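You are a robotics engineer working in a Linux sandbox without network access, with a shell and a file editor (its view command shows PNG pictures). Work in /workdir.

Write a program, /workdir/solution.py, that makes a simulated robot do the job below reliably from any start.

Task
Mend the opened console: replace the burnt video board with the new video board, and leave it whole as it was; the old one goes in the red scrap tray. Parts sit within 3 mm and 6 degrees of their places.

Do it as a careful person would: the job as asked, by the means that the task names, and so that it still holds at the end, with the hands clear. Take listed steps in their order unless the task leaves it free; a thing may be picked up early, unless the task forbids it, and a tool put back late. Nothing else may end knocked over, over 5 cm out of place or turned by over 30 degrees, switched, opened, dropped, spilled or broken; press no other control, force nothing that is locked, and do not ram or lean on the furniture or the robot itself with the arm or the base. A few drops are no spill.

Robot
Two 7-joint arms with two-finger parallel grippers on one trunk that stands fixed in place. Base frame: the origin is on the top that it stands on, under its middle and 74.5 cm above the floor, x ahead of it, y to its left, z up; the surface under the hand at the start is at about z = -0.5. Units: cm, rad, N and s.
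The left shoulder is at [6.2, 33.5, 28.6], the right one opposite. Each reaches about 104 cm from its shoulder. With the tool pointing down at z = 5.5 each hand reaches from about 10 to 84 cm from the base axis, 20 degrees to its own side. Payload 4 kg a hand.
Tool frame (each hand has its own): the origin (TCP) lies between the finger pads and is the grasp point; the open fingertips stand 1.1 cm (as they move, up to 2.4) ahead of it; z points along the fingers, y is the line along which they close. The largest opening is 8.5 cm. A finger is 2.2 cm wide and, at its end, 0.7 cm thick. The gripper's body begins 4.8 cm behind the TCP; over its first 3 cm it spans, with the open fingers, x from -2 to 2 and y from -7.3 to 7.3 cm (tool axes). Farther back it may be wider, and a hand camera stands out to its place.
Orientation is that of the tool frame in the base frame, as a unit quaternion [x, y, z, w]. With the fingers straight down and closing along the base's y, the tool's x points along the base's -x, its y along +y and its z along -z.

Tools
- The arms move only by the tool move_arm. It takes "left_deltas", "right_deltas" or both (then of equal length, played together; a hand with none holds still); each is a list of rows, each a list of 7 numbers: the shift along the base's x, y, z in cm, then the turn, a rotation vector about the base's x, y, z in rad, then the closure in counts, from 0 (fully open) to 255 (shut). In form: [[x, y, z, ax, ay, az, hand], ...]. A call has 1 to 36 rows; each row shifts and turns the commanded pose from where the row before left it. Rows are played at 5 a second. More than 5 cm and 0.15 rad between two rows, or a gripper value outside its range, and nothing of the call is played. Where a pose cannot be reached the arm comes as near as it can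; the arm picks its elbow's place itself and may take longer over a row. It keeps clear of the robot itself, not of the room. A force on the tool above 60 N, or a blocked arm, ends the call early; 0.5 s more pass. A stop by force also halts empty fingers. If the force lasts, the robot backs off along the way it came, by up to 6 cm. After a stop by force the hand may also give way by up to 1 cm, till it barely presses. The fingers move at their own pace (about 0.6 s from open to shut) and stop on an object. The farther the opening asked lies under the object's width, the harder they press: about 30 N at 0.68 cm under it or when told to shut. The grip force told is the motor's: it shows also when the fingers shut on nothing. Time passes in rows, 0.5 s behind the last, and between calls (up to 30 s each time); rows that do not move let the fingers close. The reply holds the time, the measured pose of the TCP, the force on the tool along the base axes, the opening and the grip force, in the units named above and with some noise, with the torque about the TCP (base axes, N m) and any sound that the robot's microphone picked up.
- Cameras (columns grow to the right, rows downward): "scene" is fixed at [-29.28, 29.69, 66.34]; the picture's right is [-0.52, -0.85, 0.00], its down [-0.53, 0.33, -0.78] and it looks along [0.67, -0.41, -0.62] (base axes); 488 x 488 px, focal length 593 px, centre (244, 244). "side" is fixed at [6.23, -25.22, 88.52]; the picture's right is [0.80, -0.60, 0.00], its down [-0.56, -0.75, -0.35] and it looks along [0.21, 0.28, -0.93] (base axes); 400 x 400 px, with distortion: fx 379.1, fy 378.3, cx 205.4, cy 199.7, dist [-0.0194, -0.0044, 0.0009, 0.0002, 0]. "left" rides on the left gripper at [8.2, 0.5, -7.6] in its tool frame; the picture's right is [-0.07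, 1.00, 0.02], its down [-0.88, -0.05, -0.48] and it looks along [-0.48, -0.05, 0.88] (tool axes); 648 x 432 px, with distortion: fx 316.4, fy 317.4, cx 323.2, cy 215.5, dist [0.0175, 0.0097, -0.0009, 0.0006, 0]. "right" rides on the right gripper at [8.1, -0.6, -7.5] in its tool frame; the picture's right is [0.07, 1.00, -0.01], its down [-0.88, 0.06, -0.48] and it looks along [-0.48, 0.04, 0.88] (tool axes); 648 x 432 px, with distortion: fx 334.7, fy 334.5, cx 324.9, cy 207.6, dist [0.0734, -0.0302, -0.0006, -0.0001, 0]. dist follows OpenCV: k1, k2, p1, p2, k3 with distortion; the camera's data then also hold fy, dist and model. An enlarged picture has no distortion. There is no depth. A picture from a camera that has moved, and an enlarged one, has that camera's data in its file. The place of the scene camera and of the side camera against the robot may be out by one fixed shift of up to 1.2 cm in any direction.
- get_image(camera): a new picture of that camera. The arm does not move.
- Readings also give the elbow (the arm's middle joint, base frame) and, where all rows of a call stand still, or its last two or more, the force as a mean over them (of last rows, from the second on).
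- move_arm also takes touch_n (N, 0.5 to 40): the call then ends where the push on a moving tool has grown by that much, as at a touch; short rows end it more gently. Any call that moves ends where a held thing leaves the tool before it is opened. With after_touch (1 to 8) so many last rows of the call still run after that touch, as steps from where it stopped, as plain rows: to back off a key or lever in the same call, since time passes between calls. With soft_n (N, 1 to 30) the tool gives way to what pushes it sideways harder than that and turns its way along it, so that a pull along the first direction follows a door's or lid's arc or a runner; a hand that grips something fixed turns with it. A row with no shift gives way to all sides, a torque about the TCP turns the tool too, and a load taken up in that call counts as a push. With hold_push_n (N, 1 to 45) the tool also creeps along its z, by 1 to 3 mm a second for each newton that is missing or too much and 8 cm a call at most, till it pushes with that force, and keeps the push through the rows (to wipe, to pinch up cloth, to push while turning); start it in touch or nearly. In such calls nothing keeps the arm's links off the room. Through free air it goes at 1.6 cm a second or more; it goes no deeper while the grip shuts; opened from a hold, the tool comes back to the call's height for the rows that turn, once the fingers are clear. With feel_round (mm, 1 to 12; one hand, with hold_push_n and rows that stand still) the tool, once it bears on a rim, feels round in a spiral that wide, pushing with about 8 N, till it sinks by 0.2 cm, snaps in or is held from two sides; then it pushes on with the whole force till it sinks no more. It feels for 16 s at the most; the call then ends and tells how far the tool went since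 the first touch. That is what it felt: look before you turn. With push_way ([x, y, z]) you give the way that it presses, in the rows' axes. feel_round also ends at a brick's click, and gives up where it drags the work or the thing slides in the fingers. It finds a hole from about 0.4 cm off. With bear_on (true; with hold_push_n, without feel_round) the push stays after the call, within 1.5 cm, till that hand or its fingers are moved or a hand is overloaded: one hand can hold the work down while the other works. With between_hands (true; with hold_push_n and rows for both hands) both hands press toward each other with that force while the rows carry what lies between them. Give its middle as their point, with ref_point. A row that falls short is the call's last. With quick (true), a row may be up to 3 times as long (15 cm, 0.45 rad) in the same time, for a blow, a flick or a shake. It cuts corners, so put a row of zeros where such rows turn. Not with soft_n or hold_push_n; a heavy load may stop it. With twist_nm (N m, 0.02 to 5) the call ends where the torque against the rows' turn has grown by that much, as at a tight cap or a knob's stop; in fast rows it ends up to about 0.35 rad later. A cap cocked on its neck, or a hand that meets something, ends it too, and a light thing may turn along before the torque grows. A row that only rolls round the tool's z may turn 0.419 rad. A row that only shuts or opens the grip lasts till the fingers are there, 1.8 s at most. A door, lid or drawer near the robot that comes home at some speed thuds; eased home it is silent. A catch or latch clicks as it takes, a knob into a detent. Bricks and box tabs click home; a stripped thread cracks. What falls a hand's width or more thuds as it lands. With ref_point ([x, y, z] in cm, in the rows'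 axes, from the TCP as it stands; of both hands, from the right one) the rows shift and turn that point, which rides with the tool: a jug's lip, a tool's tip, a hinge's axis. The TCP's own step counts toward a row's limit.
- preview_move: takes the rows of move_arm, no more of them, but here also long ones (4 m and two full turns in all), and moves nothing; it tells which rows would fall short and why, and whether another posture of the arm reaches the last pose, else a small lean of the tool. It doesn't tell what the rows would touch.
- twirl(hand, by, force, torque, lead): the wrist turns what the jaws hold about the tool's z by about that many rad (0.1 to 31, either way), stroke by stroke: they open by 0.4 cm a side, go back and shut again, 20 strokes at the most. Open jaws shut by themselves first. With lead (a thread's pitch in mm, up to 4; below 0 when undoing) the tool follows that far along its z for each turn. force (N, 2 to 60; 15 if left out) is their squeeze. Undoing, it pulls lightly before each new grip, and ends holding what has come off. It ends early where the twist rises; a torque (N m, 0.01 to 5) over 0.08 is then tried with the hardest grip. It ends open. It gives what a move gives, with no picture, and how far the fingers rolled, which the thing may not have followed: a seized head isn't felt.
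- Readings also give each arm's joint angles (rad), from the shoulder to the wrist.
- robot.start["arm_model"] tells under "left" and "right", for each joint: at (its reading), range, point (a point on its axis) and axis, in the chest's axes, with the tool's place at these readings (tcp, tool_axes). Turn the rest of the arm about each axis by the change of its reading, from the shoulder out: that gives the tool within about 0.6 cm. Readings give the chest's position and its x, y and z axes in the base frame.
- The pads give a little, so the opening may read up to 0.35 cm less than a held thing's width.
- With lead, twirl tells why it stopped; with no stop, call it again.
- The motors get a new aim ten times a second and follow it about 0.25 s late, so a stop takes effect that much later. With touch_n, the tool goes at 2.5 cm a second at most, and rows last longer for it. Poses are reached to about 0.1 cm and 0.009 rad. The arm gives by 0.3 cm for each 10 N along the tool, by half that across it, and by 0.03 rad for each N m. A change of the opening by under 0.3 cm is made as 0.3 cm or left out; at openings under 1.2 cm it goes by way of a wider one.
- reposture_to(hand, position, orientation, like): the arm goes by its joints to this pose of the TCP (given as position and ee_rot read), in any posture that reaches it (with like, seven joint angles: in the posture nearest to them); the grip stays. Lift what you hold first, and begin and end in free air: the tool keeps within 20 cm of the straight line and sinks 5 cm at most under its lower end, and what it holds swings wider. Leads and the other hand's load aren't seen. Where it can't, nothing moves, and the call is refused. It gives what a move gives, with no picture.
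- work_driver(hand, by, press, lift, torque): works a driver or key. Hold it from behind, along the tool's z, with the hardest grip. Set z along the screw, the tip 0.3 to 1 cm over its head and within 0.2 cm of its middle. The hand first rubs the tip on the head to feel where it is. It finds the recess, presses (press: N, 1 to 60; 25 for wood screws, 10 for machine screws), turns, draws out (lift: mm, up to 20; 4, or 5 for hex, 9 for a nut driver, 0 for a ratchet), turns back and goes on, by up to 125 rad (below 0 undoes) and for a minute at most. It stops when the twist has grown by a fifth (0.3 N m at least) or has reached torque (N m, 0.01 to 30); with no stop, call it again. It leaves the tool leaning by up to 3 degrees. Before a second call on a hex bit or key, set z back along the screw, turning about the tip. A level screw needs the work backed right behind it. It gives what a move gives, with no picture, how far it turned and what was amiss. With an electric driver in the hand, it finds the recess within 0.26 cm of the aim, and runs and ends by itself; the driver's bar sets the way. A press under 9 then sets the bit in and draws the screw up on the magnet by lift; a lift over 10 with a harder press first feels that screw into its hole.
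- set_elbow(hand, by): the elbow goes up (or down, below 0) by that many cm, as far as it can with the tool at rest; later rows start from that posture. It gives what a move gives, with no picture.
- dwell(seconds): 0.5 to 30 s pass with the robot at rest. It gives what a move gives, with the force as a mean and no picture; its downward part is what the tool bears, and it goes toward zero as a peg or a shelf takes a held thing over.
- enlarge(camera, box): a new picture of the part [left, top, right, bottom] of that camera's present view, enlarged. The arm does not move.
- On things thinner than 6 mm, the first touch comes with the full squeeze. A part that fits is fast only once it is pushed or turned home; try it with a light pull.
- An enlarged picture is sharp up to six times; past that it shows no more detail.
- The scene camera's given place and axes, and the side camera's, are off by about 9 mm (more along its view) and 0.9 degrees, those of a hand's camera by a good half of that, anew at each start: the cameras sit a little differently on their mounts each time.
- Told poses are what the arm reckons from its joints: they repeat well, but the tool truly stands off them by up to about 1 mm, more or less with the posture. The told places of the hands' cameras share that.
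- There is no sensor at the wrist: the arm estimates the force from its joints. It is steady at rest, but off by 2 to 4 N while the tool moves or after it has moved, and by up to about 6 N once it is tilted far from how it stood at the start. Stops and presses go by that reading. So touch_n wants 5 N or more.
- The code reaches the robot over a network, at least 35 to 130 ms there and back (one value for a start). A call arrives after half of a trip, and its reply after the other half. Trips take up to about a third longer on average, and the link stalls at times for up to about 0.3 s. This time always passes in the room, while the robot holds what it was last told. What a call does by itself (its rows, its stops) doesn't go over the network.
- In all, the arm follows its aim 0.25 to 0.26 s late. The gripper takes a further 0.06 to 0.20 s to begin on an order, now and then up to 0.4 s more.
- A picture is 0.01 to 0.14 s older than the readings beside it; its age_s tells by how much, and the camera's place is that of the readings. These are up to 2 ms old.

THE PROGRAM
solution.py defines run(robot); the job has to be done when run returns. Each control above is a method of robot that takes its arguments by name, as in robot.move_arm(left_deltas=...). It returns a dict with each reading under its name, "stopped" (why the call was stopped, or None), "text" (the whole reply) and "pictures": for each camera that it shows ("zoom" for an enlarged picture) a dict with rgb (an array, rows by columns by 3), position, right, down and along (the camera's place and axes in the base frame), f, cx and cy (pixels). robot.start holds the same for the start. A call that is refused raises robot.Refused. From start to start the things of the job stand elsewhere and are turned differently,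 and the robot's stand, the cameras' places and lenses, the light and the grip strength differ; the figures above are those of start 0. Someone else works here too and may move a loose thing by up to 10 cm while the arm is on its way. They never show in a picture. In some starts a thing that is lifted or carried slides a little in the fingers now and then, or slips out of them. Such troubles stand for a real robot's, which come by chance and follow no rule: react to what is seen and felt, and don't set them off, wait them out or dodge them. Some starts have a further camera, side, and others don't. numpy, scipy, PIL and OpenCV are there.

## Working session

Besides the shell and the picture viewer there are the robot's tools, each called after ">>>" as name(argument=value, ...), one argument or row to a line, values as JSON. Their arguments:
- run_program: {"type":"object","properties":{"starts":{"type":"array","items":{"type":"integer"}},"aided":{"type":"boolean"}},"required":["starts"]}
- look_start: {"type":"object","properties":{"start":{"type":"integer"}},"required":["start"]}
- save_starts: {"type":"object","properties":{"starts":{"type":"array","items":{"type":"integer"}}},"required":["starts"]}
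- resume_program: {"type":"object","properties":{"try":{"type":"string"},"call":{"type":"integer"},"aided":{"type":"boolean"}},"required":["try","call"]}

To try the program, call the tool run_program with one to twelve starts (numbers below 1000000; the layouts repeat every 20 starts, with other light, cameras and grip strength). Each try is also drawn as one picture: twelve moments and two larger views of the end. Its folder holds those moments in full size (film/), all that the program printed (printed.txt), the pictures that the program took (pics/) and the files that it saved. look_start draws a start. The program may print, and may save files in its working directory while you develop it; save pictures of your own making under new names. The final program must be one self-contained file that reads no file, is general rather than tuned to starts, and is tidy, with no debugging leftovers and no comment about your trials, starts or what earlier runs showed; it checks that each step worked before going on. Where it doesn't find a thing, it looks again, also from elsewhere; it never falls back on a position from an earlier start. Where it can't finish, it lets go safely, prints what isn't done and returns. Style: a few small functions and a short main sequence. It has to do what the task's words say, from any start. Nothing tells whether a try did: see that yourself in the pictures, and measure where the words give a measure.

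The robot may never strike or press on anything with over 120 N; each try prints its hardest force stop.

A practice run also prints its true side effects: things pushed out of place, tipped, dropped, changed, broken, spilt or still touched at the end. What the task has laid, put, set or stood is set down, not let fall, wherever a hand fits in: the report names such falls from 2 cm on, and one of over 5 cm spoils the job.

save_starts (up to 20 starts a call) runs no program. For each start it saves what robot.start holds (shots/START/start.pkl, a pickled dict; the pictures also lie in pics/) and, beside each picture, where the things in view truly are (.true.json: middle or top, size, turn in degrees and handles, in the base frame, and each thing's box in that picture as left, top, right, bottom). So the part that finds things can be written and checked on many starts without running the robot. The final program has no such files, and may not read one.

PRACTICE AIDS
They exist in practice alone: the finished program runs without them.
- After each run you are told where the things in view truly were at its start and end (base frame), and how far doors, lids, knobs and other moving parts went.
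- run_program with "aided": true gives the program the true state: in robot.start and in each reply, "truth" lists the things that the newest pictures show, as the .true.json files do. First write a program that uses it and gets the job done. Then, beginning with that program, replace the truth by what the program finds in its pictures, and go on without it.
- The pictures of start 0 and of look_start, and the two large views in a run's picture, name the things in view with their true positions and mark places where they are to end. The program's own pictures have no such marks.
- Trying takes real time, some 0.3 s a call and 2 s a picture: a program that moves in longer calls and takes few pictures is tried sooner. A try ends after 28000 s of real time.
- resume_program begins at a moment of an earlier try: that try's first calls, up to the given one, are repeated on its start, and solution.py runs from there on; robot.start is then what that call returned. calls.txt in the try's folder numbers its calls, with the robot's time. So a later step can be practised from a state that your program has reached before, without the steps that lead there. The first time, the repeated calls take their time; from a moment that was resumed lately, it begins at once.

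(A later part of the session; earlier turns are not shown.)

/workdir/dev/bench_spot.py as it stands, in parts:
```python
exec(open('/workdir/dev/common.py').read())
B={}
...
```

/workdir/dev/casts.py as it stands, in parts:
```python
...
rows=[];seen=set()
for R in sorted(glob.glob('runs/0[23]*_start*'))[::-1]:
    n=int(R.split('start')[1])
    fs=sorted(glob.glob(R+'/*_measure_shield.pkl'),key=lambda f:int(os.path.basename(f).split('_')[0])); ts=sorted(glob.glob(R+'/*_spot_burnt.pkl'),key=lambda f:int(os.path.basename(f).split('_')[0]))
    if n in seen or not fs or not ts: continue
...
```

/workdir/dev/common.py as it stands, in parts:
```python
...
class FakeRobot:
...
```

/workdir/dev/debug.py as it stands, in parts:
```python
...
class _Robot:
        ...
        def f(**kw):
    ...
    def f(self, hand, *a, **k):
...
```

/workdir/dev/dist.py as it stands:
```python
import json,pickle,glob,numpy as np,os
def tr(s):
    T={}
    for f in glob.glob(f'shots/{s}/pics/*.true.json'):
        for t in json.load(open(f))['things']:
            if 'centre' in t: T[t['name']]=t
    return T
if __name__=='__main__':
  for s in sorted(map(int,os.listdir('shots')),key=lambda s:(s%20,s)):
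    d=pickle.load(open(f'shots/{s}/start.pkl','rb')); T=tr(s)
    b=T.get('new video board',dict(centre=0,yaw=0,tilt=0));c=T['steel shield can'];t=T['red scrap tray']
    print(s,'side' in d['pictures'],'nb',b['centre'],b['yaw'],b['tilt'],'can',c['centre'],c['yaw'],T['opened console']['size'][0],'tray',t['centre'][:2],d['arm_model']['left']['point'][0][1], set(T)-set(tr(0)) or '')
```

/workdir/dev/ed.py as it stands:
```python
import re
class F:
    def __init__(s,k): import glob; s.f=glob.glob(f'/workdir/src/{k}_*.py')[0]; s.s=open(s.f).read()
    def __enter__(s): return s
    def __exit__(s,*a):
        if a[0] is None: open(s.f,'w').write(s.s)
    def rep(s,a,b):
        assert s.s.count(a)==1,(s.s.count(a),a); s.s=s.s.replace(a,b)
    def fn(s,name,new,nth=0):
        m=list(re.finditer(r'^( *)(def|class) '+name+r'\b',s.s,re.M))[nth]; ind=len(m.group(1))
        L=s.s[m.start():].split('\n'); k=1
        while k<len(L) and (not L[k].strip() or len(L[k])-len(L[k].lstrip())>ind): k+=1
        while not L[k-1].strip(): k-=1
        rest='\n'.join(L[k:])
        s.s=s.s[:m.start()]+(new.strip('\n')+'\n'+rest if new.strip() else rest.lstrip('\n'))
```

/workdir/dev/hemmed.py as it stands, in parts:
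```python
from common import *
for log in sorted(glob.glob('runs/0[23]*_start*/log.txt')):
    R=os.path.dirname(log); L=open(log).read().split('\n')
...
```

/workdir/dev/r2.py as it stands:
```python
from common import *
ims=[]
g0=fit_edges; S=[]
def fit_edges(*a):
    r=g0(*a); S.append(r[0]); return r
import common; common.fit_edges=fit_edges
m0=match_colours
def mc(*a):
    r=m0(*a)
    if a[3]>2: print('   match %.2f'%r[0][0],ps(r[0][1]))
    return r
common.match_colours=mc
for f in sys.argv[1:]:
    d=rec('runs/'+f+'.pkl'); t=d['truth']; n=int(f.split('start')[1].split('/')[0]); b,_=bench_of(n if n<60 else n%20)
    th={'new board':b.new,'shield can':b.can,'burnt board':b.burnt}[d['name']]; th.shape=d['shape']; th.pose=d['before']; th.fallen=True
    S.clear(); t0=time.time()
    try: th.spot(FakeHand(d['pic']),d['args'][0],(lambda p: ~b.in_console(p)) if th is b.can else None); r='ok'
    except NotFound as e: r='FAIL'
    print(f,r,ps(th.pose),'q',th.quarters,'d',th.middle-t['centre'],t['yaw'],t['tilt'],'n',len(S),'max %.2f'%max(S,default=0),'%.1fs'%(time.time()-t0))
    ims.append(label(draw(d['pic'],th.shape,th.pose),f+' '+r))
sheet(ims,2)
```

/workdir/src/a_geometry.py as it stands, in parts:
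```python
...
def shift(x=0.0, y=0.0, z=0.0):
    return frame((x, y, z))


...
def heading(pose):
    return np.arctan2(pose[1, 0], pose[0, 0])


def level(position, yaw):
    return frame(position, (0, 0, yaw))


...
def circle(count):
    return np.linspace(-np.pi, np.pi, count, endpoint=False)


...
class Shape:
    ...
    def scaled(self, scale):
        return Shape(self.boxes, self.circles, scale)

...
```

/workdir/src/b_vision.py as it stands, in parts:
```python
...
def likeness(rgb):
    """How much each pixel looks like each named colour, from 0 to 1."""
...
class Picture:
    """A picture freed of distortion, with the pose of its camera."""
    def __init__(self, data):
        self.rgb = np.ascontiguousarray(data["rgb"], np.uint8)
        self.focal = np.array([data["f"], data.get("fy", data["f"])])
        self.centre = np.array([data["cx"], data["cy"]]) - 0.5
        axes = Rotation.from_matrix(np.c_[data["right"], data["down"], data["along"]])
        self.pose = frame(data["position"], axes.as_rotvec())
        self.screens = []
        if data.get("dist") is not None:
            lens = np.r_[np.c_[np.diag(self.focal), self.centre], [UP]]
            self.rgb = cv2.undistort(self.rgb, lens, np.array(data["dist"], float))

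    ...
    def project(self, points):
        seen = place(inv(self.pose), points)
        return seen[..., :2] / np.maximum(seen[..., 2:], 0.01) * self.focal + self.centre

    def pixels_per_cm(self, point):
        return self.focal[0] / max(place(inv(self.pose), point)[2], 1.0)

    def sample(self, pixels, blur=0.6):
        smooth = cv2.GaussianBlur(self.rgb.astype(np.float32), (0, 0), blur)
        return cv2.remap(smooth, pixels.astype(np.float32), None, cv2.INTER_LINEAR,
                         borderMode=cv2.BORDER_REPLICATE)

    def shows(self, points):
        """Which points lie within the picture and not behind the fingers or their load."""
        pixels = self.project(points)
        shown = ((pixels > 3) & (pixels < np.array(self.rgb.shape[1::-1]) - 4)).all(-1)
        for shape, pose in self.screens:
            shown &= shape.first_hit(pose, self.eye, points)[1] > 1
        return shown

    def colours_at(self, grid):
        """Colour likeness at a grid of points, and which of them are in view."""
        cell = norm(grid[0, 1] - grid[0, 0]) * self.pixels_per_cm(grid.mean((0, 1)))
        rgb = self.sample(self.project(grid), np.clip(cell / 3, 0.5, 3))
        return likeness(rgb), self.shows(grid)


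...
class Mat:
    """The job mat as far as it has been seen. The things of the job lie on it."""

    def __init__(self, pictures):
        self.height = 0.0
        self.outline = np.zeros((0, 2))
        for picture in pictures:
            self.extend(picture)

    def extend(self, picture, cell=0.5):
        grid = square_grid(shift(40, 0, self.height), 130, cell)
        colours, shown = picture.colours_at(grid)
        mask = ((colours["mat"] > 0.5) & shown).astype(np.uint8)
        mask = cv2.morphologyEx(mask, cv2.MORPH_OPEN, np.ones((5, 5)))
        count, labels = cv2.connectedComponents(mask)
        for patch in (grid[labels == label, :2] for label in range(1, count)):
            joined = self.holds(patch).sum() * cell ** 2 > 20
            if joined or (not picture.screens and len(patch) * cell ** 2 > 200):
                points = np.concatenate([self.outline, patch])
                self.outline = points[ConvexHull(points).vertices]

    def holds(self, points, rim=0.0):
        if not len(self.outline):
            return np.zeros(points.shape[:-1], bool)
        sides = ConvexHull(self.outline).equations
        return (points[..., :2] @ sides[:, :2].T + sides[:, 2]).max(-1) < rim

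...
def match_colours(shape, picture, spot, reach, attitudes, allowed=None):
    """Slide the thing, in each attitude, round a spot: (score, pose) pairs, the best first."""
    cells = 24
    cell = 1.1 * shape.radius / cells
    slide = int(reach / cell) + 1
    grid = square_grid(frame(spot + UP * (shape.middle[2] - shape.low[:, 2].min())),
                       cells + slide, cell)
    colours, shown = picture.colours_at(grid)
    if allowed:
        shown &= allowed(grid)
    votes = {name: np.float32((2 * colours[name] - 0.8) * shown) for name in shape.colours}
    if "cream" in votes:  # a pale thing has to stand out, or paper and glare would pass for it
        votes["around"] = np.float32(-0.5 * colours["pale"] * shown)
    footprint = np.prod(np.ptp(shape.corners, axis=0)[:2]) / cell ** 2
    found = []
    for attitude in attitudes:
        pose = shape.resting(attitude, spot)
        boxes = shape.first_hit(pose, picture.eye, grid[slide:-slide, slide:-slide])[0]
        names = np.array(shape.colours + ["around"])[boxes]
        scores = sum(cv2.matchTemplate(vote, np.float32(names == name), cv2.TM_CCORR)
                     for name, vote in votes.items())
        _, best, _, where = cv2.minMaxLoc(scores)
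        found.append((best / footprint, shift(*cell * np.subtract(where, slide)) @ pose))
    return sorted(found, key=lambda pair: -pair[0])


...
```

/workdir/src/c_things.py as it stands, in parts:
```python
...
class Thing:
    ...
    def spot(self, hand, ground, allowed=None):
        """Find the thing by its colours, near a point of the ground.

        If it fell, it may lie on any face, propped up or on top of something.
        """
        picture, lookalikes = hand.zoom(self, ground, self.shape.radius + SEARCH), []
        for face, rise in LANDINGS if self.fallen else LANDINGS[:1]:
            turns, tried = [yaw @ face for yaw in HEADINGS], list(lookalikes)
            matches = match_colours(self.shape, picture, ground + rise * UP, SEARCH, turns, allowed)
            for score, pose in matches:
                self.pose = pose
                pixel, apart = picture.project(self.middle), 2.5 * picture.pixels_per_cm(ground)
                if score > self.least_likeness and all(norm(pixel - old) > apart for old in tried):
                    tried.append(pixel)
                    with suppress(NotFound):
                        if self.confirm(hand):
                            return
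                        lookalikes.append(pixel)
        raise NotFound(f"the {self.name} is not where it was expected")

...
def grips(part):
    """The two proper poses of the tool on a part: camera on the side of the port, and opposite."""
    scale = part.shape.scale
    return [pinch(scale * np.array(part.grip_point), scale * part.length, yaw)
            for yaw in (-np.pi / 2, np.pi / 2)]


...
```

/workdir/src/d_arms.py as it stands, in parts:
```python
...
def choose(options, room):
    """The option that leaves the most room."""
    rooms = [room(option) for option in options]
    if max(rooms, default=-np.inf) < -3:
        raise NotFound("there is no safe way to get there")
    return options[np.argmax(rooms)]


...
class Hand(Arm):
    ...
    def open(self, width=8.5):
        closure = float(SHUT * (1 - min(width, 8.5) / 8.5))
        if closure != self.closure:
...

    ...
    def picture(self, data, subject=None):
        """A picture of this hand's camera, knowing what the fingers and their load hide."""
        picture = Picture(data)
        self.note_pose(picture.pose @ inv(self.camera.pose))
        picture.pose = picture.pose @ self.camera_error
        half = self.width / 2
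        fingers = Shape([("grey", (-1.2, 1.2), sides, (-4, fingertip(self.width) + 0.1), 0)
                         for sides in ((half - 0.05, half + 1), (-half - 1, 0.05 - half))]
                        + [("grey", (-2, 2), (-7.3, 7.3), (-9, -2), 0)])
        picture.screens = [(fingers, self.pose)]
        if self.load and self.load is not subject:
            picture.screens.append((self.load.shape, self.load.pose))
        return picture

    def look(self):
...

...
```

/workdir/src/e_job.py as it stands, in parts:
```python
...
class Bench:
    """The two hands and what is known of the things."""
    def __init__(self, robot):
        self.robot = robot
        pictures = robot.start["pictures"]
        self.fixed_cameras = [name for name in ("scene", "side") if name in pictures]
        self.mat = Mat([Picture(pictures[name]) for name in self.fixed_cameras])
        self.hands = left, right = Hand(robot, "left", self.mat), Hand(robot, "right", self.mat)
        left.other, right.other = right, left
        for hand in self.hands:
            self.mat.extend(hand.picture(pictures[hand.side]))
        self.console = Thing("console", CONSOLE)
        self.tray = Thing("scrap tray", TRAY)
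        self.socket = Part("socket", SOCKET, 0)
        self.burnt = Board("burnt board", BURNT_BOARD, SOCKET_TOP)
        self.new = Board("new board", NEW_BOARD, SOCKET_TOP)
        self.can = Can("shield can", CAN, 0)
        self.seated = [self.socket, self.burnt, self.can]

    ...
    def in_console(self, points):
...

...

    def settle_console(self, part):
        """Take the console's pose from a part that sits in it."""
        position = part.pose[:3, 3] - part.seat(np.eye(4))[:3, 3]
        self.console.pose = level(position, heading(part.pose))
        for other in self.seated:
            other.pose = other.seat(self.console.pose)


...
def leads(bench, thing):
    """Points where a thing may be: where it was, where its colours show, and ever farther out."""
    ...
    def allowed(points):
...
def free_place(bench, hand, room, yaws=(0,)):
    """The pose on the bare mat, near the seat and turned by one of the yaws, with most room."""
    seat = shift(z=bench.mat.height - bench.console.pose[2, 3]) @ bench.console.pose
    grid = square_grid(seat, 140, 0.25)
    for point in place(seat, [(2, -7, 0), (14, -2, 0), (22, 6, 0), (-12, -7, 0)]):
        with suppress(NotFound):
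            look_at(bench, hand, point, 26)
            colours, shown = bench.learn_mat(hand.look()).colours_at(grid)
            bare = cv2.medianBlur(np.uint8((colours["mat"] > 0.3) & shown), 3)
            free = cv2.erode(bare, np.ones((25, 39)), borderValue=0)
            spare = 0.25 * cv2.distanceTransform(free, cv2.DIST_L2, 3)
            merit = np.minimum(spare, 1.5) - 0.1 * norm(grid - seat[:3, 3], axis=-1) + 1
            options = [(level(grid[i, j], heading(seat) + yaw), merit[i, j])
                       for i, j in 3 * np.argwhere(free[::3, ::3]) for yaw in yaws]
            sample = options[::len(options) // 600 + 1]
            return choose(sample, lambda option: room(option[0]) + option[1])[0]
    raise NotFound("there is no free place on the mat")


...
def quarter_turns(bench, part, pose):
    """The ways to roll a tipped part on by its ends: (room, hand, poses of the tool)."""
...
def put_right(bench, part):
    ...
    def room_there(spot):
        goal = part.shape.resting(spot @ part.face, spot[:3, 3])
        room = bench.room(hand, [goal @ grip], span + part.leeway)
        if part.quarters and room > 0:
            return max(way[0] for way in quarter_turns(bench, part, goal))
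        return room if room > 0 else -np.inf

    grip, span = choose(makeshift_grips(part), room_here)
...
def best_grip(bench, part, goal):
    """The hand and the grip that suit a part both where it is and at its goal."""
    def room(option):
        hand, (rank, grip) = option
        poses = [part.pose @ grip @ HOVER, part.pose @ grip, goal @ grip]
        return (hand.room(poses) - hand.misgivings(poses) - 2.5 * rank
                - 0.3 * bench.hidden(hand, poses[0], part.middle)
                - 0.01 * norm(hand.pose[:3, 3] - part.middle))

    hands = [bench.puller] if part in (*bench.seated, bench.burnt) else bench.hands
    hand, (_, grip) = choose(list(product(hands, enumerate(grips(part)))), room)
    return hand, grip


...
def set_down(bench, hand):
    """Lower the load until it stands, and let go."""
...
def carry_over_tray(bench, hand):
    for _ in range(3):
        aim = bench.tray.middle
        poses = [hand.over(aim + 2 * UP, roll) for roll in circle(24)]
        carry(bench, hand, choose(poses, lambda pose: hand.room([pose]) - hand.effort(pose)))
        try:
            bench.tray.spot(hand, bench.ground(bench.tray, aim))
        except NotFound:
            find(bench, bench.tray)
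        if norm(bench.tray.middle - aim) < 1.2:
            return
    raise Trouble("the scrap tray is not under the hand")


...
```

View /tmp/a.png

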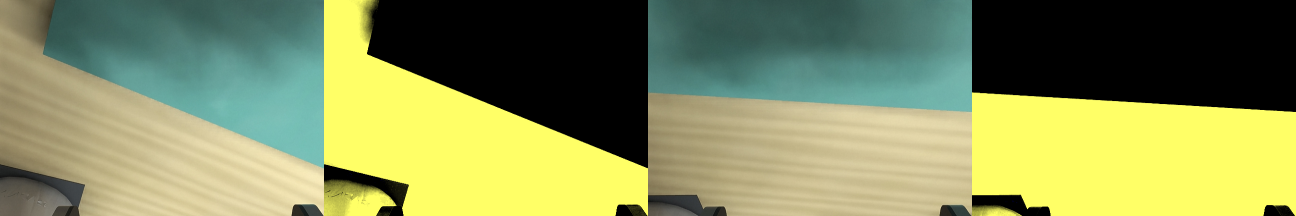

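```bash
cd /workdir && cat > dev/bench_leads.py <<'E'
from common import *
import itertools,re
def load(f): d=json.load(open(f[:-4]+'.json')); d['rgb']=np.ascontiguousarray(cv2.imread(f)[...,::-1]); return d
res=[];seen=set()
for R in sorted(glob.glob('runs/0[23]*_start*'))[::-1]:
    n=int(R.split('start')[1]); key=lambda f:int(os.path.basename(f).split('_')[0])
    ns=sorted(glob.glob(R+'/*_spot_new.pkl'),key=key); fs=sorted(glob.glob(R+'/*_measure_shield.pkl'),key=key)
    if n in seen or not ns: continue
    t=pickle.load(open(ns[0],'rb'))['truth']
    if not t: continue
    seen.add(n); P=sorted(glob.glob(R+'/pics/*.png'),key=key); k=4 if os.path.exists(R+'/pics/000_side.png') else 3
    M=re.findall(r'match (\w+) reach 42',open(R+'/log.txt').read())[::k]; i=[j for j,f in enumerate(P) if 'scene' in f and key(f)][M.index('blue')]
    name=lambda f:os.path.basename(f)[:-4].split('_')[1]
    rob=FakeRobot(n if n<60 else n%20); b=Bench(rob); b.fixed_cameras=['scene','side'][:k-2]
    b.mat.outline=Mat([Picture(load(f'{R}/pics/000_{c}.png')) for c in b.fixed_cameras]).outline
    c=pickle.load(open(fs[0],'rb')); sc=c['scale']
    for th in (b.console,b.new,*b.seated): th.shape=th.shape.scaled(sc)
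    b.can.pose=c['after']; b.settle_console(b.can); b.mat.height=b.console.pose[2,3]-1.7*sc
    m=re.search(r'> set_down.*\n.*-> (\[[^]]*\])',open(R+'/log.txt').read()); b.can.pose=level(np.r_[eval(m.group(1))[:2],b.mat.height],heading(b.can.pose))
    b.burnt.pose=pickle.load(open(sorted(glob.glob(R+'/*_spot_burnt.pkl'),key=key)[-1],'rb'))['after']
    pics={name(f):f for f in P[i:i+k]}; rob.get_image=lambda camera:{'pictures':{camera:load(pics[camera])}}
    for h in b.hands: h.look()
    r=next((j for j,p in enumerate(itertools.islice(leads(b,b.new),6)) if norm((p-t['centre'])[:2])<4.5),9)
    res.append((n,r))
print(len(res),np.bincount([r for _,r in res]),[x for x in res if x[1]])
E
time python dev/bench_leads.py
```

```text
54 [37  8  4  0  1  0  0  0  0  4] [(96, 4), (95, 9), (88, 1), (85, 9), (134, 1), (83, 1), (77, 9), (73, 1), (40, 2), (39, 2), (36, 1), (33, 1), (35, 1), (51, 9), (31, 1), (21, 2), (20, 2)]
real	5m1.226s
user	4m36.478s
sys	0m26.019s
```

```bash
cd /workdir && cat > /tmp/e.py <<'E'
import sys; sys.path.insert(0,'/workdir/dev')
from ed import F
with F('b') as f:
    f.rep('''        self.screens = []
''','''        self.screens = []
        self.gains = np.ones(3)
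''')
    f.rep('''        return likeness(rgb), self.shows(grid)
''','''        return likeness(np.minimum(rgb * self.gains, 255)), self.shows(grid)
''')
    f.rep('''The things of the job lie on it."""
''','''The things of the job lie on it."""
    colour = np.array([0.65, 1.0, 0.96])
''')
    f.rep('''    def extend(self, picture, cell=0.5):
''','''    def extend(self, picture, cell=0.5):
        """Add what a picture shows of the mat, and set that camera's white balance by it."""
''')
    f.rep('''                self.outline = points[ConvexHull(points).vertices]
''','''                self.outline = points[ConvexHull(points).vertices]
        bare = (mask > 0) & self.holds(grid)
        if bare.sum() * cell ** 2 > 100:
            gains = self.colour / (np.median(picture.sample(picture.project(grid))[bare], 0) + 1)
            picture.gains[:] = gains / gains.min()
''')
    f.rep('''    if allowed:
        shown &= allowed(grid)
    votes = {name: np.float32((2 * colours[name] - 0.8) * shown) for name in shape.colours}
''','''    counted = shown & allowed(grid) if allowed else shown
    votes = {name: np.float32((2 * colours[name] - 0.8) * counted) for name in shape.colours}
''')
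    f.rep('''        _, best, _, where = cv2.minMaxLoc(scores)
        found.append((best / footprint, shift(*cell * np.subtract(where, slide)) @ pose))
''','''        for _ in range(3):
            _, best, _, where = cv2.minMaxLoc(scores)
            found.append((best / footprint, shift(*cell * np.subtract(where, slide)) @ pose))
            cv2.circle(scores, where, cells, -footprint, cv2.FILLED)
''')
with F('c') as f:
    f.rep('''                self.pose = pose
                pixel, apart = picture.project(self.middle), 2.5 * picture.pixels_per_cm(ground)
                if score > self.least_likeness and all(norm(pixel - old) > apart for old in tried):
''','''                if score < self.least_likeness or len(tried) > 3:
                    break
                self.pose = pose
                pixel = picture.project(self.middle)
                if all(norm(pixel - old) > 2 * picture.pixels_per_cm(ground) for old in tried):
''')
with F('d') as f:
    f.rep('''        picture.pose = picture.pose @ self.camera_error
''','''        picture.pose, picture.gains = picture.pose @ self.camera_error, self.camera.gains
''')
with F('e') as f:
    f.rep('''            bare = cv2.medianBlur(np.uint8((colours["mat"] > 0.3) & shown), 3)
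            free = cv2.erode(bare, np.ones((25, 39)), borderValue=0)
''','''            bare = (colours["mat"] > 0.3) & shown & ~bench.in_console(grid)
            free = cv2.erode(cv2.medianBlur(np.uint8(bare), 3), np.ones((23, 39)), borderValue=0)
''')
    f.rep('''        room = bench.room(hand, [goal @ grip], span + part.leeway)
        if part.quarters and room > 0:
            return max(way[0] for way in quarter_turns(bench, part, goal))
        return room if room > 0 else -np.inf
''','''        opening = part.length * part.shape.scale + part.leeway
        room = min(bench.room(hand, [goal @ grip], span + part.leeway),
                   max(bench.room(taker, [spot @ proper], opening)
                       for taker in bench.takers(part) for proper in grips(part)))
        if part.quarters and room > 0:
            return max(way[0] for way in quarter_turns(bench, part, goal))
        return room if room > 0 else -np.inf
''')
    f.rep('''    hands = [bench.puller] if part in (*bench.seated, bench.burnt) else bench.hands
    hand, (_, grip) = choose(list(product(hands, enumerate(grips(part)))), room)
''','''    hand, (_, grip) = choose(list(product(bench.takers(part), enumerate(grips(part)))), room)
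''')
    f.rep('''    def settle_console(self, part):
''','''    def takers(self, part):
        return [self.puller] if part in (*self.seated, self.burnt) else self.hands

    def settle_console(self, part):
''')
E
python /tmp/e.py; sed -n '/^339 /,/^375 /p' runs/034_start92/log.txt | grep -E "choose|>  ?[a-z_]+ " | sed 's/  */ /g' | cut -c1-80 | grep -v "repo\|move" | head -20; sed -i 's/islice(leads(b,b.new),6)/islice(leads(b,b.new),4)/' dev/bench_leads.py; time python dev/bench_leads.py
```

```text
339 411.3 > put_right burnt board
339 411.3 choose put_right 36 room 4.0 0.0s
339 411.3 > free_place right
339 411.3 choose look_at 48 room 3.9 0.0s
343 415.1 choose FAILED free_place 0 None
343 415.1 choose look_at 48 room 3.8 0.0s
347 418.8 choose free_place 488 room 3.3 0.2s
347 418.8 > take_hold right burnt board
358 435.6 > carry right
364 444.7 > set_down right
367 452.9 > find burnt board
367 452.9 choose look_at 48 room 4.0 0.0s
54 [46  3  0  0  0  0  0  0  0  5] [(96, 9), (95, 9), (85, 9), (77, 1), (39, 1), (51, 9), (22, 9), (21, 1)]
real	4m4.096s
user	3m43.129s
sys	0m22.859s
```

```bash
cd /workdir && awk 'length>100' src/*.py; wc -l src/*.py; cat dev/build.sh; sh dev/build.sh; python dev/r2.py 032_start85/182_spot_burnt 030_start74/775_spot_burnt $(cat /tmp/boards /tmp/cans) | grep -v match | cut -c1-160 | tail -70
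```

```text
  205 src/a_geometry.py
  281 src/b_vision.py
  176 src/c_things.py
  278 src/d_arms.py
  548 src/e_job.py
 1488 total
cd /workdir; cat src/[a-z]_*.py > solution.py; [ "$1" = clean ] || cat dev/debug.py $@ >> solution.py; python -m py_compile solution.py; python -m pyflakes solution.py 2>/dev/null | head; wc -l src/*.py | tail -1
 1488 totalTraceback (most recent call last):
  File "/workdir/dev/r2.py", line 17, in <module>
    try: th.spot(FakeHand(d['pic']),d['args'][0],(lambda p: ~b.in_console(p)) if th is b.can else None); r='ok'
         ~~~~~~~^^^^^^^^^^^^^^^^^^^^^^^^^^^^^^^^^^^^^^^^^^^^^^^^^^^^^^^^^^^^^^^^^^^^^^^^^^^^^^^^^^^^^^^
  File "<string>", line 525, in spot
  File "/workdir/dev/r2.py", line 9, in mc
    r=m0(*a)
  File "<string>", line 333, in match_colours
  File "<string>", line 279, in colours_at
AttributeError: 'Picture' object has no attribute 'gains'
```

```bash
cd /workdir && cat src/e_job.py
```

```text
# ---------------------------------------------------------------- the bench

class Bench:
    """The two hands and what is known of the things."""

    def __init__(self, robot):
        self.robot = robot
        pictures = robot.start["pictures"]
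        self.fixed_cameras = [name for name in ("scene", "side") if name in pictures]
        self.mat = Mat([Picture(pictures[name]) for name in self.fixed_cameras])
        self.hands = left, right = Hand(robot, "left", self.mat), Hand(robot, "right", self.mat)
        left.other, right.other = right, left
        for hand in self.hands:
            self.mat.extend(hand.picture(pictures[hand.side]))
        self.console = Thing("console", CONSOLE)
        self.tray = Thing("scrap tray", TRAY)
        self.socket = Part("socket", SOCKET, 0)
        self.burnt = Board("burnt board", BURNT_BOARD, SOCKET_TOP)
        self.new = Board("new board", NEW_BOARD, SOCKET_TOP)
        self.can = Can("shield can", CAN, 0)
        self.seated = [self.socket, self.burnt, self.can]

    def overviews(self):
        """New pictures of all cameras, those of the fixed ones with the arms blacked out."""
        for camera in self.fixed_cameras:
            picture = Picture(self.robot.get_image(camera=camera)["pictures"][camera])
            for *middle, radius in np.concatenate([hand.balls([hand.pose]) for hand in self.hands]):
                cv2.circle(picture.rgb, picture.project(middle).astype(int).tolist(),
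                           int(radius * picture.pixels_per_cm(middle)), (0, 0, 0), cv2.FILLED)
            yield self.learn_mat(picture)
        for hand in self.hands:
            yield self.learn_mat(hand.look())

    def learn_mat(self, picture):
        self.mat.extend(picture)
        if not len(self.mat.outline):
            raise Trouble("the job mat is not in view")
        for hand in self.hands:
            hand.bound_room()
        return picture

    def in_console(self, points):
        return self.console.shape.covers(self.console.pose, points).any(-1)

    def ground(self, thing, point):
        """Where a thing would stand under a point: on the mat or, a part, on the main board."""
        inside = isinstance(thing, Part) and self.in_console(point)
        return np.r_[point[:2], self.console.pose[2, 3] if inside else self.mat.height]

    def may_lie(self, thing, points):
        """Which points are on the mat (or, after a fall, beside it) and free of other parts."""
        free = self.mat.holds(points, 7 * thing.fallen)
        for part in (self.can, self.burnt, self.new):
            if isinstance(thing, Part) and part is not thing and part.pose is not None:
                free &= norm(points - part.middle, axis=-1) > part.shape.radius
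        return free & ~self.in_console(points) if thing is self.can else free

    def clearance(self, balls):
        return min((thing.shape.distance(thing.pose, balls[:, :3]) - balls[:, 3]).min()
                   for thing in (self.console, self.tray) if thing.pose is not None)

    def hidden(self, hand, pose, point):
        """How many square cm round a point the console hides from a hand in that pose."""
        shape, console = self.console.shape, self.console.pose
        if console is None:
            return 0
        eye, near = place(pose, hand.camera.eye), square_grid(frame(point), 2, 1.0)
        outside = near[shape.distance(console, near) > 0]
        return np.sum(shape.first_hit(console, eye, outside)[1] < 1)

    def room(self, hand, poses, opening):
        """The arm's room in these poses, with its open fingers off the console and the tray."""
        balls = np.vstack([hand.balls(poses)] + [finger_balls(pose, opening) for pose in poses])
        return min(hand.room(poses), 8 * self.clearance(balls) - 1)

    def handy(self, point):
        """The hand that is at work, or else the one that reaches a point more easily."""
        return min(self.hands, key=lambda hand: (not hand.load, norm(point - hand.shoulder)))

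    @property
    def puller(self):
        """The hand on the tray's side of the console pulls; the other has room to hold it down."""
        return min(self.hands, key=lambda hand: place(inv(self.console.pose), hand.shoulder)[0])

    def takers(self, part):
        return [self.puller] if part in (*self.seated, self.burnt) else self.hands

    def settle_console(self, part):
        """Take the console's pose from a part that sits in it."""
        position = part.pose[:3, 3] - part.seat(np.eye(4))[:3, 3]
        self.console.pose = level(position, heading(part.pose))
        for other in self.seated:
            other.pose = other.seat(self.console.pose)


# ---------------------------------------------------------------- looking for things

def look_at(bench, hand, point, distance):
    """Give the hand's camera a clear view of a point. A hand with a load stays low."""
    views = [hand.viewpoint(point, 17 if hand.load else distance, yaw, pitch)
             for pitch in (0, 0.25, -0.25) for yaw in circle(16)]
    view = choose(views, lambda pose: (hand.room([pose]) - hand.effort(pose) - 4 * tilt(pose @ DOWN)
                                       - 0.3 * bench.hidden(hand, pose, point + 0.3 * UP)))
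    if hand.load:
        carry(bench, hand, view)
    else:
        hand.travel(view)
        hand.open()


def leads(bench, thing):
    """Points where a thing may be: where it was, where its colours show, and ever farther out."""
    origin, slack = (bench.mat.middle, np.inf) if thing.pose is None else (thing.middle, 2 * SEARCH)
    tried = []

    def distance(point):
        return norm(point - origin)

    def untried(points):
        return np.all([norm((points - old)[..., :2], axis=-1) > SEARCH for old in tried], axis=0)

    def allowed(points):
        free = bench.may_lie(thing, points) & untried(points)
        return free if thing is bench.console else free & ~bench.in_console(points)

    if thing.pose is not None:
        yield origin
    while spots := list(filter(untried, bench.mat.spots(1.6 * SEARCH))):
        matches = [match_colours(thing.shape, picture, bench.mat.middle, 42, HEADINGS[::2], allowed)
                   for picture in bench.overviews()]
        score, pose = max((found[0] for found in matches), key=lambda match: match[0])
        sighted, nearest = place(pose, thing.shape.middle), min(spots, key=distance)
        likely = score > 0.3 and untried(sighted) and distance(sighted) < distance(nearest) + slack
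        tried.append(sighted if likely else nearest)
        yield tried[-1]


def find(bench, thing):
    """Follow the leads until a close look shows the thing, and return the hand that saw it."""
    last_seen = thing.pose
    for point in leads(bench, thing):
        ground, hand = bench.ground(thing, point), bench.handy(point)
        try:
            look_at(bench, hand, ground, 16 + 1.2 * thing.shape.radius)
            thing.spot(hand, ground, lambda points: bench.may_lie(thing, points))
            return hand
        except NotFound:
            thing.pose = last_seen
    raise Trouble(f"the {thing.name} is nowhere to be seen")


def calibrate(bench, hand):
    """Look at the can from several sides to learn its size and how the camera really sits."""
    first, top = bench.console.pose, CAN_VENTS.mean(0)
    stations = (27, 0, 0.1), (16, 0, 0.4), (13, 0.5, -0.1), (15, 1.5, 0)
    tours = [[hand.viewpoint(place(first, top), distance, yaw + way * swing, pitch)
              for distance, swing, pitch in stations] for yaw in circle(16) for way in (-1, 1)]
    tour = choose(tours, lambda way: hand.room(way) - hand.effort(way[0]) - hand.misgivings(way))
    guess, views = first, []
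    for pose in tour:
        hand.travel(frame((guess - first)[:3, 3]) @ pose, bench.mat.height + 8)
        seen = fit_vents(hand.zoom(bench.can, place(guess, top), SEARCH + 2), guess, 1.0)
        picture = hand.zoom(bench.can, place(seen, top), 3)
        views.append((picture, *vents_like(picture, seen)))
        sight = seen[:3, 3] - picture.eye
        guess = level(seen[:3, 3] + sight * (guess[2, 3] - seen[2, 3]) / sight[2], heading(seen))
    hand.camera_error, bench.can.pose, scale = fit_camera(views, guess)
    bench.settle_console(bench.can)
    return scale


def survey(bench):
    hand = find(bench, bench.console)
    bench.learn_mat(hand.look())
    scale = np.mean([calibrate(bench, hand), calibrate(bench, hand.other)])
    for thing in (bench.console, bench.new, *bench.seated):
        thing.shape = thing.shape.scaled(scale)
    bench.mat.height = bench.console.pose[2, 3] - CASE_DEPTH * scale


def find_seat(bench):
    """Find the console anew, and in it the uppermost part."""
    known, part = bench.console.pose, bench.seated[-1]
    hand = find(bench, bench.console)
    unmoved = close(known, bench.console.pose, 1.5, 0.12)
    part.pose = part.seat(known if unmoved else bench.console.pose)
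    look_at(bench, hand, part.pose[:3, 3], 17)
    with suppress(NotFound):
        part.measure(hand)
    bench.settle_console(part)


def free_place(bench, hand, room, yaws=(0,)):
    """The pose on the bare mat, near the seat and turned by one of the yaws, with most room."""
    seat = shift(z=bench.mat.height - bench.console.pose[2, 3]) @ bench.console.pose
    grid = square_grid(seat, 140, 0.25)
    for point in place(seat, [(2, -7, 0), (14, -2, 0), (22, 6, 0), (-12, -7, 0)]):
        with suppress(NotFound):
            look_at(bench, hand, point, 26)
            colours, shown = bench.learn_mat(hand.look()).colours_at(grid)
            bare = (colours["mat"] > 0.3) & shown & ~bench.in_console(grid)
            free = cv2.erode(cv2.medianBlur(np.uint8(bare), 3), np.ones((23, 39)), borderValue=0)
            spare = 0.25 * cv2.distanceTransform(free, cv2.DIST_L2, 3)
            merit = np.minimum(spare, 1.5) - 0.1 * norm(grid - seat[:3, 3], axis=-1) + 1
            options = [(level(grid[i, j], heading(seat) + yaw), merit[i, j])
                       for i, j in 3 * np.argwhere(free[::3, ::3]) for yaw in yaws]
            sample = options[::len(options) // 600 + 1]
            return choose(sample, lambda option: room(option[0]) + option[1])[0]
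    raise NotFound("there is no free place on the mat")


# ---------------------------------------------------------------- handling parts

def bracing_poses(bench, hand):
    """The way of shut fingers to the main board beside the seat, clear of the other hand."""
    console = bench.console
    other = hand.other.balls([hand.other.pose, shift(z=2) @ hand.other.pose])
    spot = console.pose @ frame(console.shape.scale * np.array([3.7, 3.3, 0]))

    def poses(way, lean, roll):
        start = spot @ turn(z=way) @ shift(z=1.4)
        tool = turn(z=roll) @ DOWN @ shift(z=-fingertip(0))
        return [start @ shift(15, 0, 7) @ tool, start @ turn(y=lean) @ shift(z=3) @ tool,
                start @ turn(y=lean) @ tool]

    def room(way_in):
        balls = hand.balls(way_in)
        return min(hand.room(way_in), gap(balls, other) + 1,
                   bench.clearance(balls - (0, 0, 1.4, 0)) + 1)

    options = product(np.arange(0.3, 1.9, 0.3), (0.5, 0.6, 0.7), circle(16))
    return choose([poses(*option) for option in options], room)


@contextmanager
def holding_console_down(bench, hand):
    upright, leaning, low = bracing_poses(bench, hand)
    hand.open(0)
    hand.travel(upright, crowded=True)
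    try:
        hand.glide(leaning)
        hand.move(low, step=1.0)
        if not hand.lift(-1.8, step=0.15, touch_n=TOUCH):
            raise Trouble("the fingers did not meet the console")
        hand.move(hand.pose, rest=8, hold_push_n=38, push_way=[0, 0, -1], bear_on=True)
        yield
    finally:
        hand.lift(3.5, step=0.5, rest=0)
        hand.move(leaning, step=1.0, rest=0)
        hand.glide(upright)


def take_hold(hand, part, grip, span):
    hand.travel(part.pose @ grip @ HOVER)
    hand.open(span + part.leeway)
    part.measure(hand)
    for short in (1.6, 0):
        hand.move(part.pose @ grip @ shift(z=-short), step=0.3, touch_n=1.5 * TOUCH)
    part.hemmed_in = not close(hand.pose, part.pose @ grip, 0.4, 0.1)
    if part.hemmed_in:
        raise Trouble(f"the fingers met something beside the {part.name}")
    hand.grasp(part, grip, span)


def quarter_turns(bench, part, pose):
    """The ways to roll a tipped part on by its ends: (room, hand, poses of the tool)."""
    span = np.ptp(part.shape.corners[:, 0])
    axle = np.r_[place(pose, part.shape.middle)[:2], bench.mat.height + 1.6]
    for hand, way in product(bench.hands, (1, -1)):
        poses = [pinch(axle, span, heading(pose) + way * np.pi / 2, lean) @ shift(z=0.9)
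                 for lean in np.linspace(-0.9, 0.67, 4)[::way if part.quarters > 0 else -way]]
        poses = [shift(z=5) @ poses[0], *poses]
        unwound = np.ptp([hand.roll(pose) for pose in poses]) < 4
        yield bench.room(hand, poses, span + part.leeway) if unwound else -np.inf, hand, poses


def roll_on(bench, part):
    span = np.ptp(part.shape.corners[:, 0])
    _, hand, poses = choose(list(quarter_turns(bench, part, part.pose)), lambda way: way[0])
    hand.other.step_aside(hand.balls(poses))
    hand.travel(poses[0], bench.mat.height + 9)
    hand.open(span + part.leeway)
    hand.move(poses[1], step=0.4, touch_n=2 * TOUCH)
    hand.grasp(part, inv(part.pose) @ hand.pose, span)
    hand.lift(2, step=0.5)
    hand.glide(shift(z=2) @ poses[-1])
    set_down(bench, hand)


def put_right(bench, part):
    """Move a part that lies hemmed in or tipped over to a free place, and stand it upright."""
    hand = bench.handy(part.middle)

    def room_here(option):
        pose, opening = part.pose @ option[0], option[1] + part.leeway
        return (bench.room(hand, [pose, pose @ HOVER], opening) - 2 * tilt(pose @ DOWN)
                - hand.misgivings([pose]) - 0.3 * bench.hidden(hand, pose @ HOVER, part.middle))

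    def room_there(spot):
        goal = part.shape.resting(spot @ part.face, spot[:3, 3])
        opening = part.length * part.shape.scale + part.leeway
        room = min(bench.room(hand, [goal @ grip], span + part.leeway),
                   max(bench.room(taker, [spot @ proper], opening)
                       for taker in bench.takers(part) for proper in grips(part)))
        if part.quarters and room > 0:
            return max(way[0] for way in quarter_turns(bench, part, goal))
        return room if room > 0 else -np.inf

    grip, span = choose(makeshift_grips(part), room_here)
    spot = free_place(bench, hand, room_there, circle(23))
    take_hold(hand, part, grip, span)
    hand.lift(1.6, step=0.4)
    carry(bench, hand, part.shape.resting(spot @ part.face, spot[:3, 3]) @ grip)
    set_down(bench, hand)
    for _ in range(abs(part.quarters)):
        roll_on(bench, part)
    find(bench, part)
    if part.quarters:
        raise Trouble(f"the {part.name} is still not upright")


def pull_out(bench, hand):
    """Pull the held part off its seat while the other hand holds the console down."""
    part = hand.load
    bench.settle_console(part)
    clear = hand.pose[2, 3] + 1.8
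    with holding_console_down(bench, hand.other):
        hand.latched = True
        try:
            hand.strain(1)
            hand.latched = hand.move(raised(hand.pose, clear), step=0.2, touch_n=2 * TOUCH)
        finally:
            if not hand.latched:
                bench.seated.remove(part)
    if part in bench.seated:
        raise Trouble(f"the {part.name} does not come off")


def best_grip(bench, part, goal):
    """The hand and the grip that suit a part both where it is and at its goal."""
    def room(option):
        hand, (rank, grip) = option
        poses = [part.pose @ grip @ HOVER, part.pose @ grip, goal @ grip]
        return (hand.room(poses) - hand.misgivings(poses) - 2.5 * rank
                - 0.3 * bench.hidden(hand, poses[0], part.middle)
                - 0.01 * norm(hand.pose[:3, 3] - part.middle))

    hand, (_, grip) = choose(list(product(bench.takers(part), enumerate(grips(part)))), room)
    return hand, grip


def pick_up(bench, part, goal=None):
    """Take a part off its seat or from where it lies, and return the hand that holds it."""
    if part not in bench.seated:
        find(bench, part)
        if part.hemmed_in or tilt(part.pose) > 0.45:
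            put_right(bench, part)
    hand, grip = best_grip(bench, part, part.pose if goal is None else goal)
    take_hold(hand, part, grip, part.length * part.shape.scale)
    if part in bench.seated:
        pull_out(bench, hand)
    else:
        hand.lift(1.6, step=0.4)
    hand.look_at_load()
    return hand


def carry(bench, hand, target):
    """Take the load over a pose of the tool, just high enough to clear what is on the way."""
    console = bench.console
    hang = place(inv(hand.grip), hand.load.shape.corners)[:, 2].max()

    def height(way):
        tops = console.shape.high[console.shape.covers(console.pose, way, 3).any(0), 2]
        return console.pose[2, 3] + tops.max(initial=1.7) + 0.8 + hang

    way = np.linspace(hand.pose[:3, 3], target[:3, 3], 30)
    hand.travel(raised(target, height(way[-1:])), height(way))


def set_down(bench, hand):
    """Lower the load until it stands, and let go."""
    part = hand.load

    def clearance():
        return place(part.pose, part.shape.corners)[:, 2].min() - bench.mat.height

    if not hand.lift(-clearance() - 1, step=0.2, touch_n=TOUCH):
        raise Trouble(f"the {part.name} met nothing to stand on")
    if clearance() > 1.1:
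        hand.look_at_load()
    if clearance() > 1.1:
        raise Trouble(f"something is in the way under the {part.name}")
    hand.release()


def line_up(bench, hand):
    """Bring the load right over its seat, by looks at both."""
    part, below = hand.load, bench.seated[-1]
    carry(bench, hand, part.seat(bench.console.pose) @ hand.grip @ shift(x=-2.3))
    below.measure(hand)
    bench.settle_console(below)
    above = shift(z=1.0) @ part.seat(bench.console.pose)
    hand.look_at_load()
    hand.move(raised(above, part.pose[2, 3]) @ hand.grip, step=1.0)
    for _ in range(4):
        hand.move(above @ hand.grip, step=0.5)
        hand.look_at_load()
        if close(part.pose, above, 0.1, 0.03):
            break


def enter_seat(bench, hand):
    """Lower the load between the guides of its seat. If it lands on them, feel for the way in."""
    part = hand.load

    def entered():
        hand.look_at_load()
        return close(part.pose, part.seat(bench.console.pose), 0.5, 0.1)

    for _ in range(2):
        line_up(bench, hand)
        home = part.seat(bench.console.pose) @ hand.grip
        hand.move(shift(z=-0.5) @ home, step=0.1, touch_n=TOUCH)
        if entered():
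            return
        hand.move(hand.pose, rest=2, hold_push_n=10, feel_round=4)
        if entered():
            return
        hand.lift(1.0, step=0.2)
    raise Trouble(f"the {part.name} does not enter its seat")


def press_on_top(hand, part):
    """Press a part home with the tips of the shut fingers."""
    above = place(part.pose, part.top) + (fingertip(0) + 0.6) * UP
    hand.open(0)
    hand.move(level(above, heading(hand.pose)) @ DOWN, step=1.0)
    hand.lift(-1.4, step=0.15, touch_n=TOUCH)
    hand.strain(-1)
    hand.lift(2.5, step=1.0)
    hand.open()


# ---------------------------------------------------------------- the steps

def take_off_can(bench):
    hand, ways = bench.puller, grips(bench.can)
    goal = free_place(bench, hand, lambda spot: max(hand.room([spot @ grip]) for grip in ways))
    hand = pick_up(bench, bench.can, goal)
    carry(bench, hand, goal @ hand.grip)
    set_down(bench, hand)


def is_scrapped(bench):
    find(bench, bench.tray)
    if bench.burnt in bench.seated:
        return False
    find(bench, bench.burnt)
    tray, middle = bench.tray, bench.burnt.middle
    return tray.shape.covers(tray.pose, middle, -1.0).any() and middle[2] < bench.mat.height + 1.85


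def carry_over_tray(bench, hand):
    for _ in range(3):
        aim = bench.tray.middle
        poses = [hand.over(aim + 2 * UP, roll) for roll in circle(24)]
        carry(bench, hand, choose(poses, lambda pose: hand.room([pose]) - hand.effort(pose)))
        try:
            bench.tray.spot(hand, bench.ground(bench.tray, aim))
        except NotFound:
            find(bench, bench.tray)
        if norm(bench.tray.middle - aim) < 1.2:
            return
    raise Trouble("the scrap tray is not under the hand")


def scrap_burnt_board(bench):
    if is_scrapped(bench):
        return
    hand = pick_up(bench, bench.burnt)
    carry_over_tray(bench, hand)
    set_down(bench, hand)
    if not is_scrapped(bench):
        raise Trouble("the burnt board is not in the tray")


def fit(bench, part):
    hand = pick_up(bench, part, part.seat(bench.console.pose))
    hand.latched = False
    enter_seat(bench, hand)
    bench.seated.append(part)
    hand.strain(-1)
    hand.release()
    if not hand.latched:
        part.measure(hand)
        press_on_top(hand, part)
    part.measure(hand)
    if not (hand.latched and close(part.pose, part.seat(bench.console.pose), 0.3, 0.08)):
        raise Trouble(f"the {part.name} has not clicked into its seat")


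def empty_hands(bench):
    """Put down or let go whatever is held, and lift the hands clear."""
    for hand in bench.hands:
        if hand.load in bench.seated:
            hand.release()
        elif hand.load:
            grip = grips(hand.load)[0]
            with suppress(NotFound):
                spot = free_place(bench, hand, lambda spot: hand.room([spot @ grip]), circle(2))
                carry(bench, hand, spot @ grip)
            set_down(bench, hand)
        hand.move(raised(hand.pose, bench.mat.height + 16))


def attempt(bench, step):
    """Run a step; after trouble, start it afresh a few times."""
    for hand in bench.hands:
        hand.setbacks.clear()
    for number in range(8):
        try:
            if number:
                empty_hands(bench)
                if step is not survey:
                    find_seat(bench)
            step(bench)
            return True
        except (Trouble, ValueError, RuntimeError, cv2.error) as trouble:
            print(f"Trouble: {trouble}.")
            for hand in bench.hands:
                hand.setbacks = hand.setbacks[-2:] + [hand.pose]
    return False


def run(robot):
    bench = Bench(robot)
    steps = [("find the console", survey),
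             ("take the shield can off", take_off_can),
             ("put the burnt board in the scrap tray", scrap_burnt_board),
             ("fit the new board", lambda bench: fit(bench, bench.new)),
             ("put the shield can back", lambda bench: fit(bench, bench.can))]
    while steps and attempt(bench, steps[0][1]):
        steps.pop(0)
    with suppress(Trouble):
        empty_hands(bench)
    undone = "; ".join(name for name, _ in steps)
    print(f"Not done: {undone}." if undone else "The console is mended.")
```

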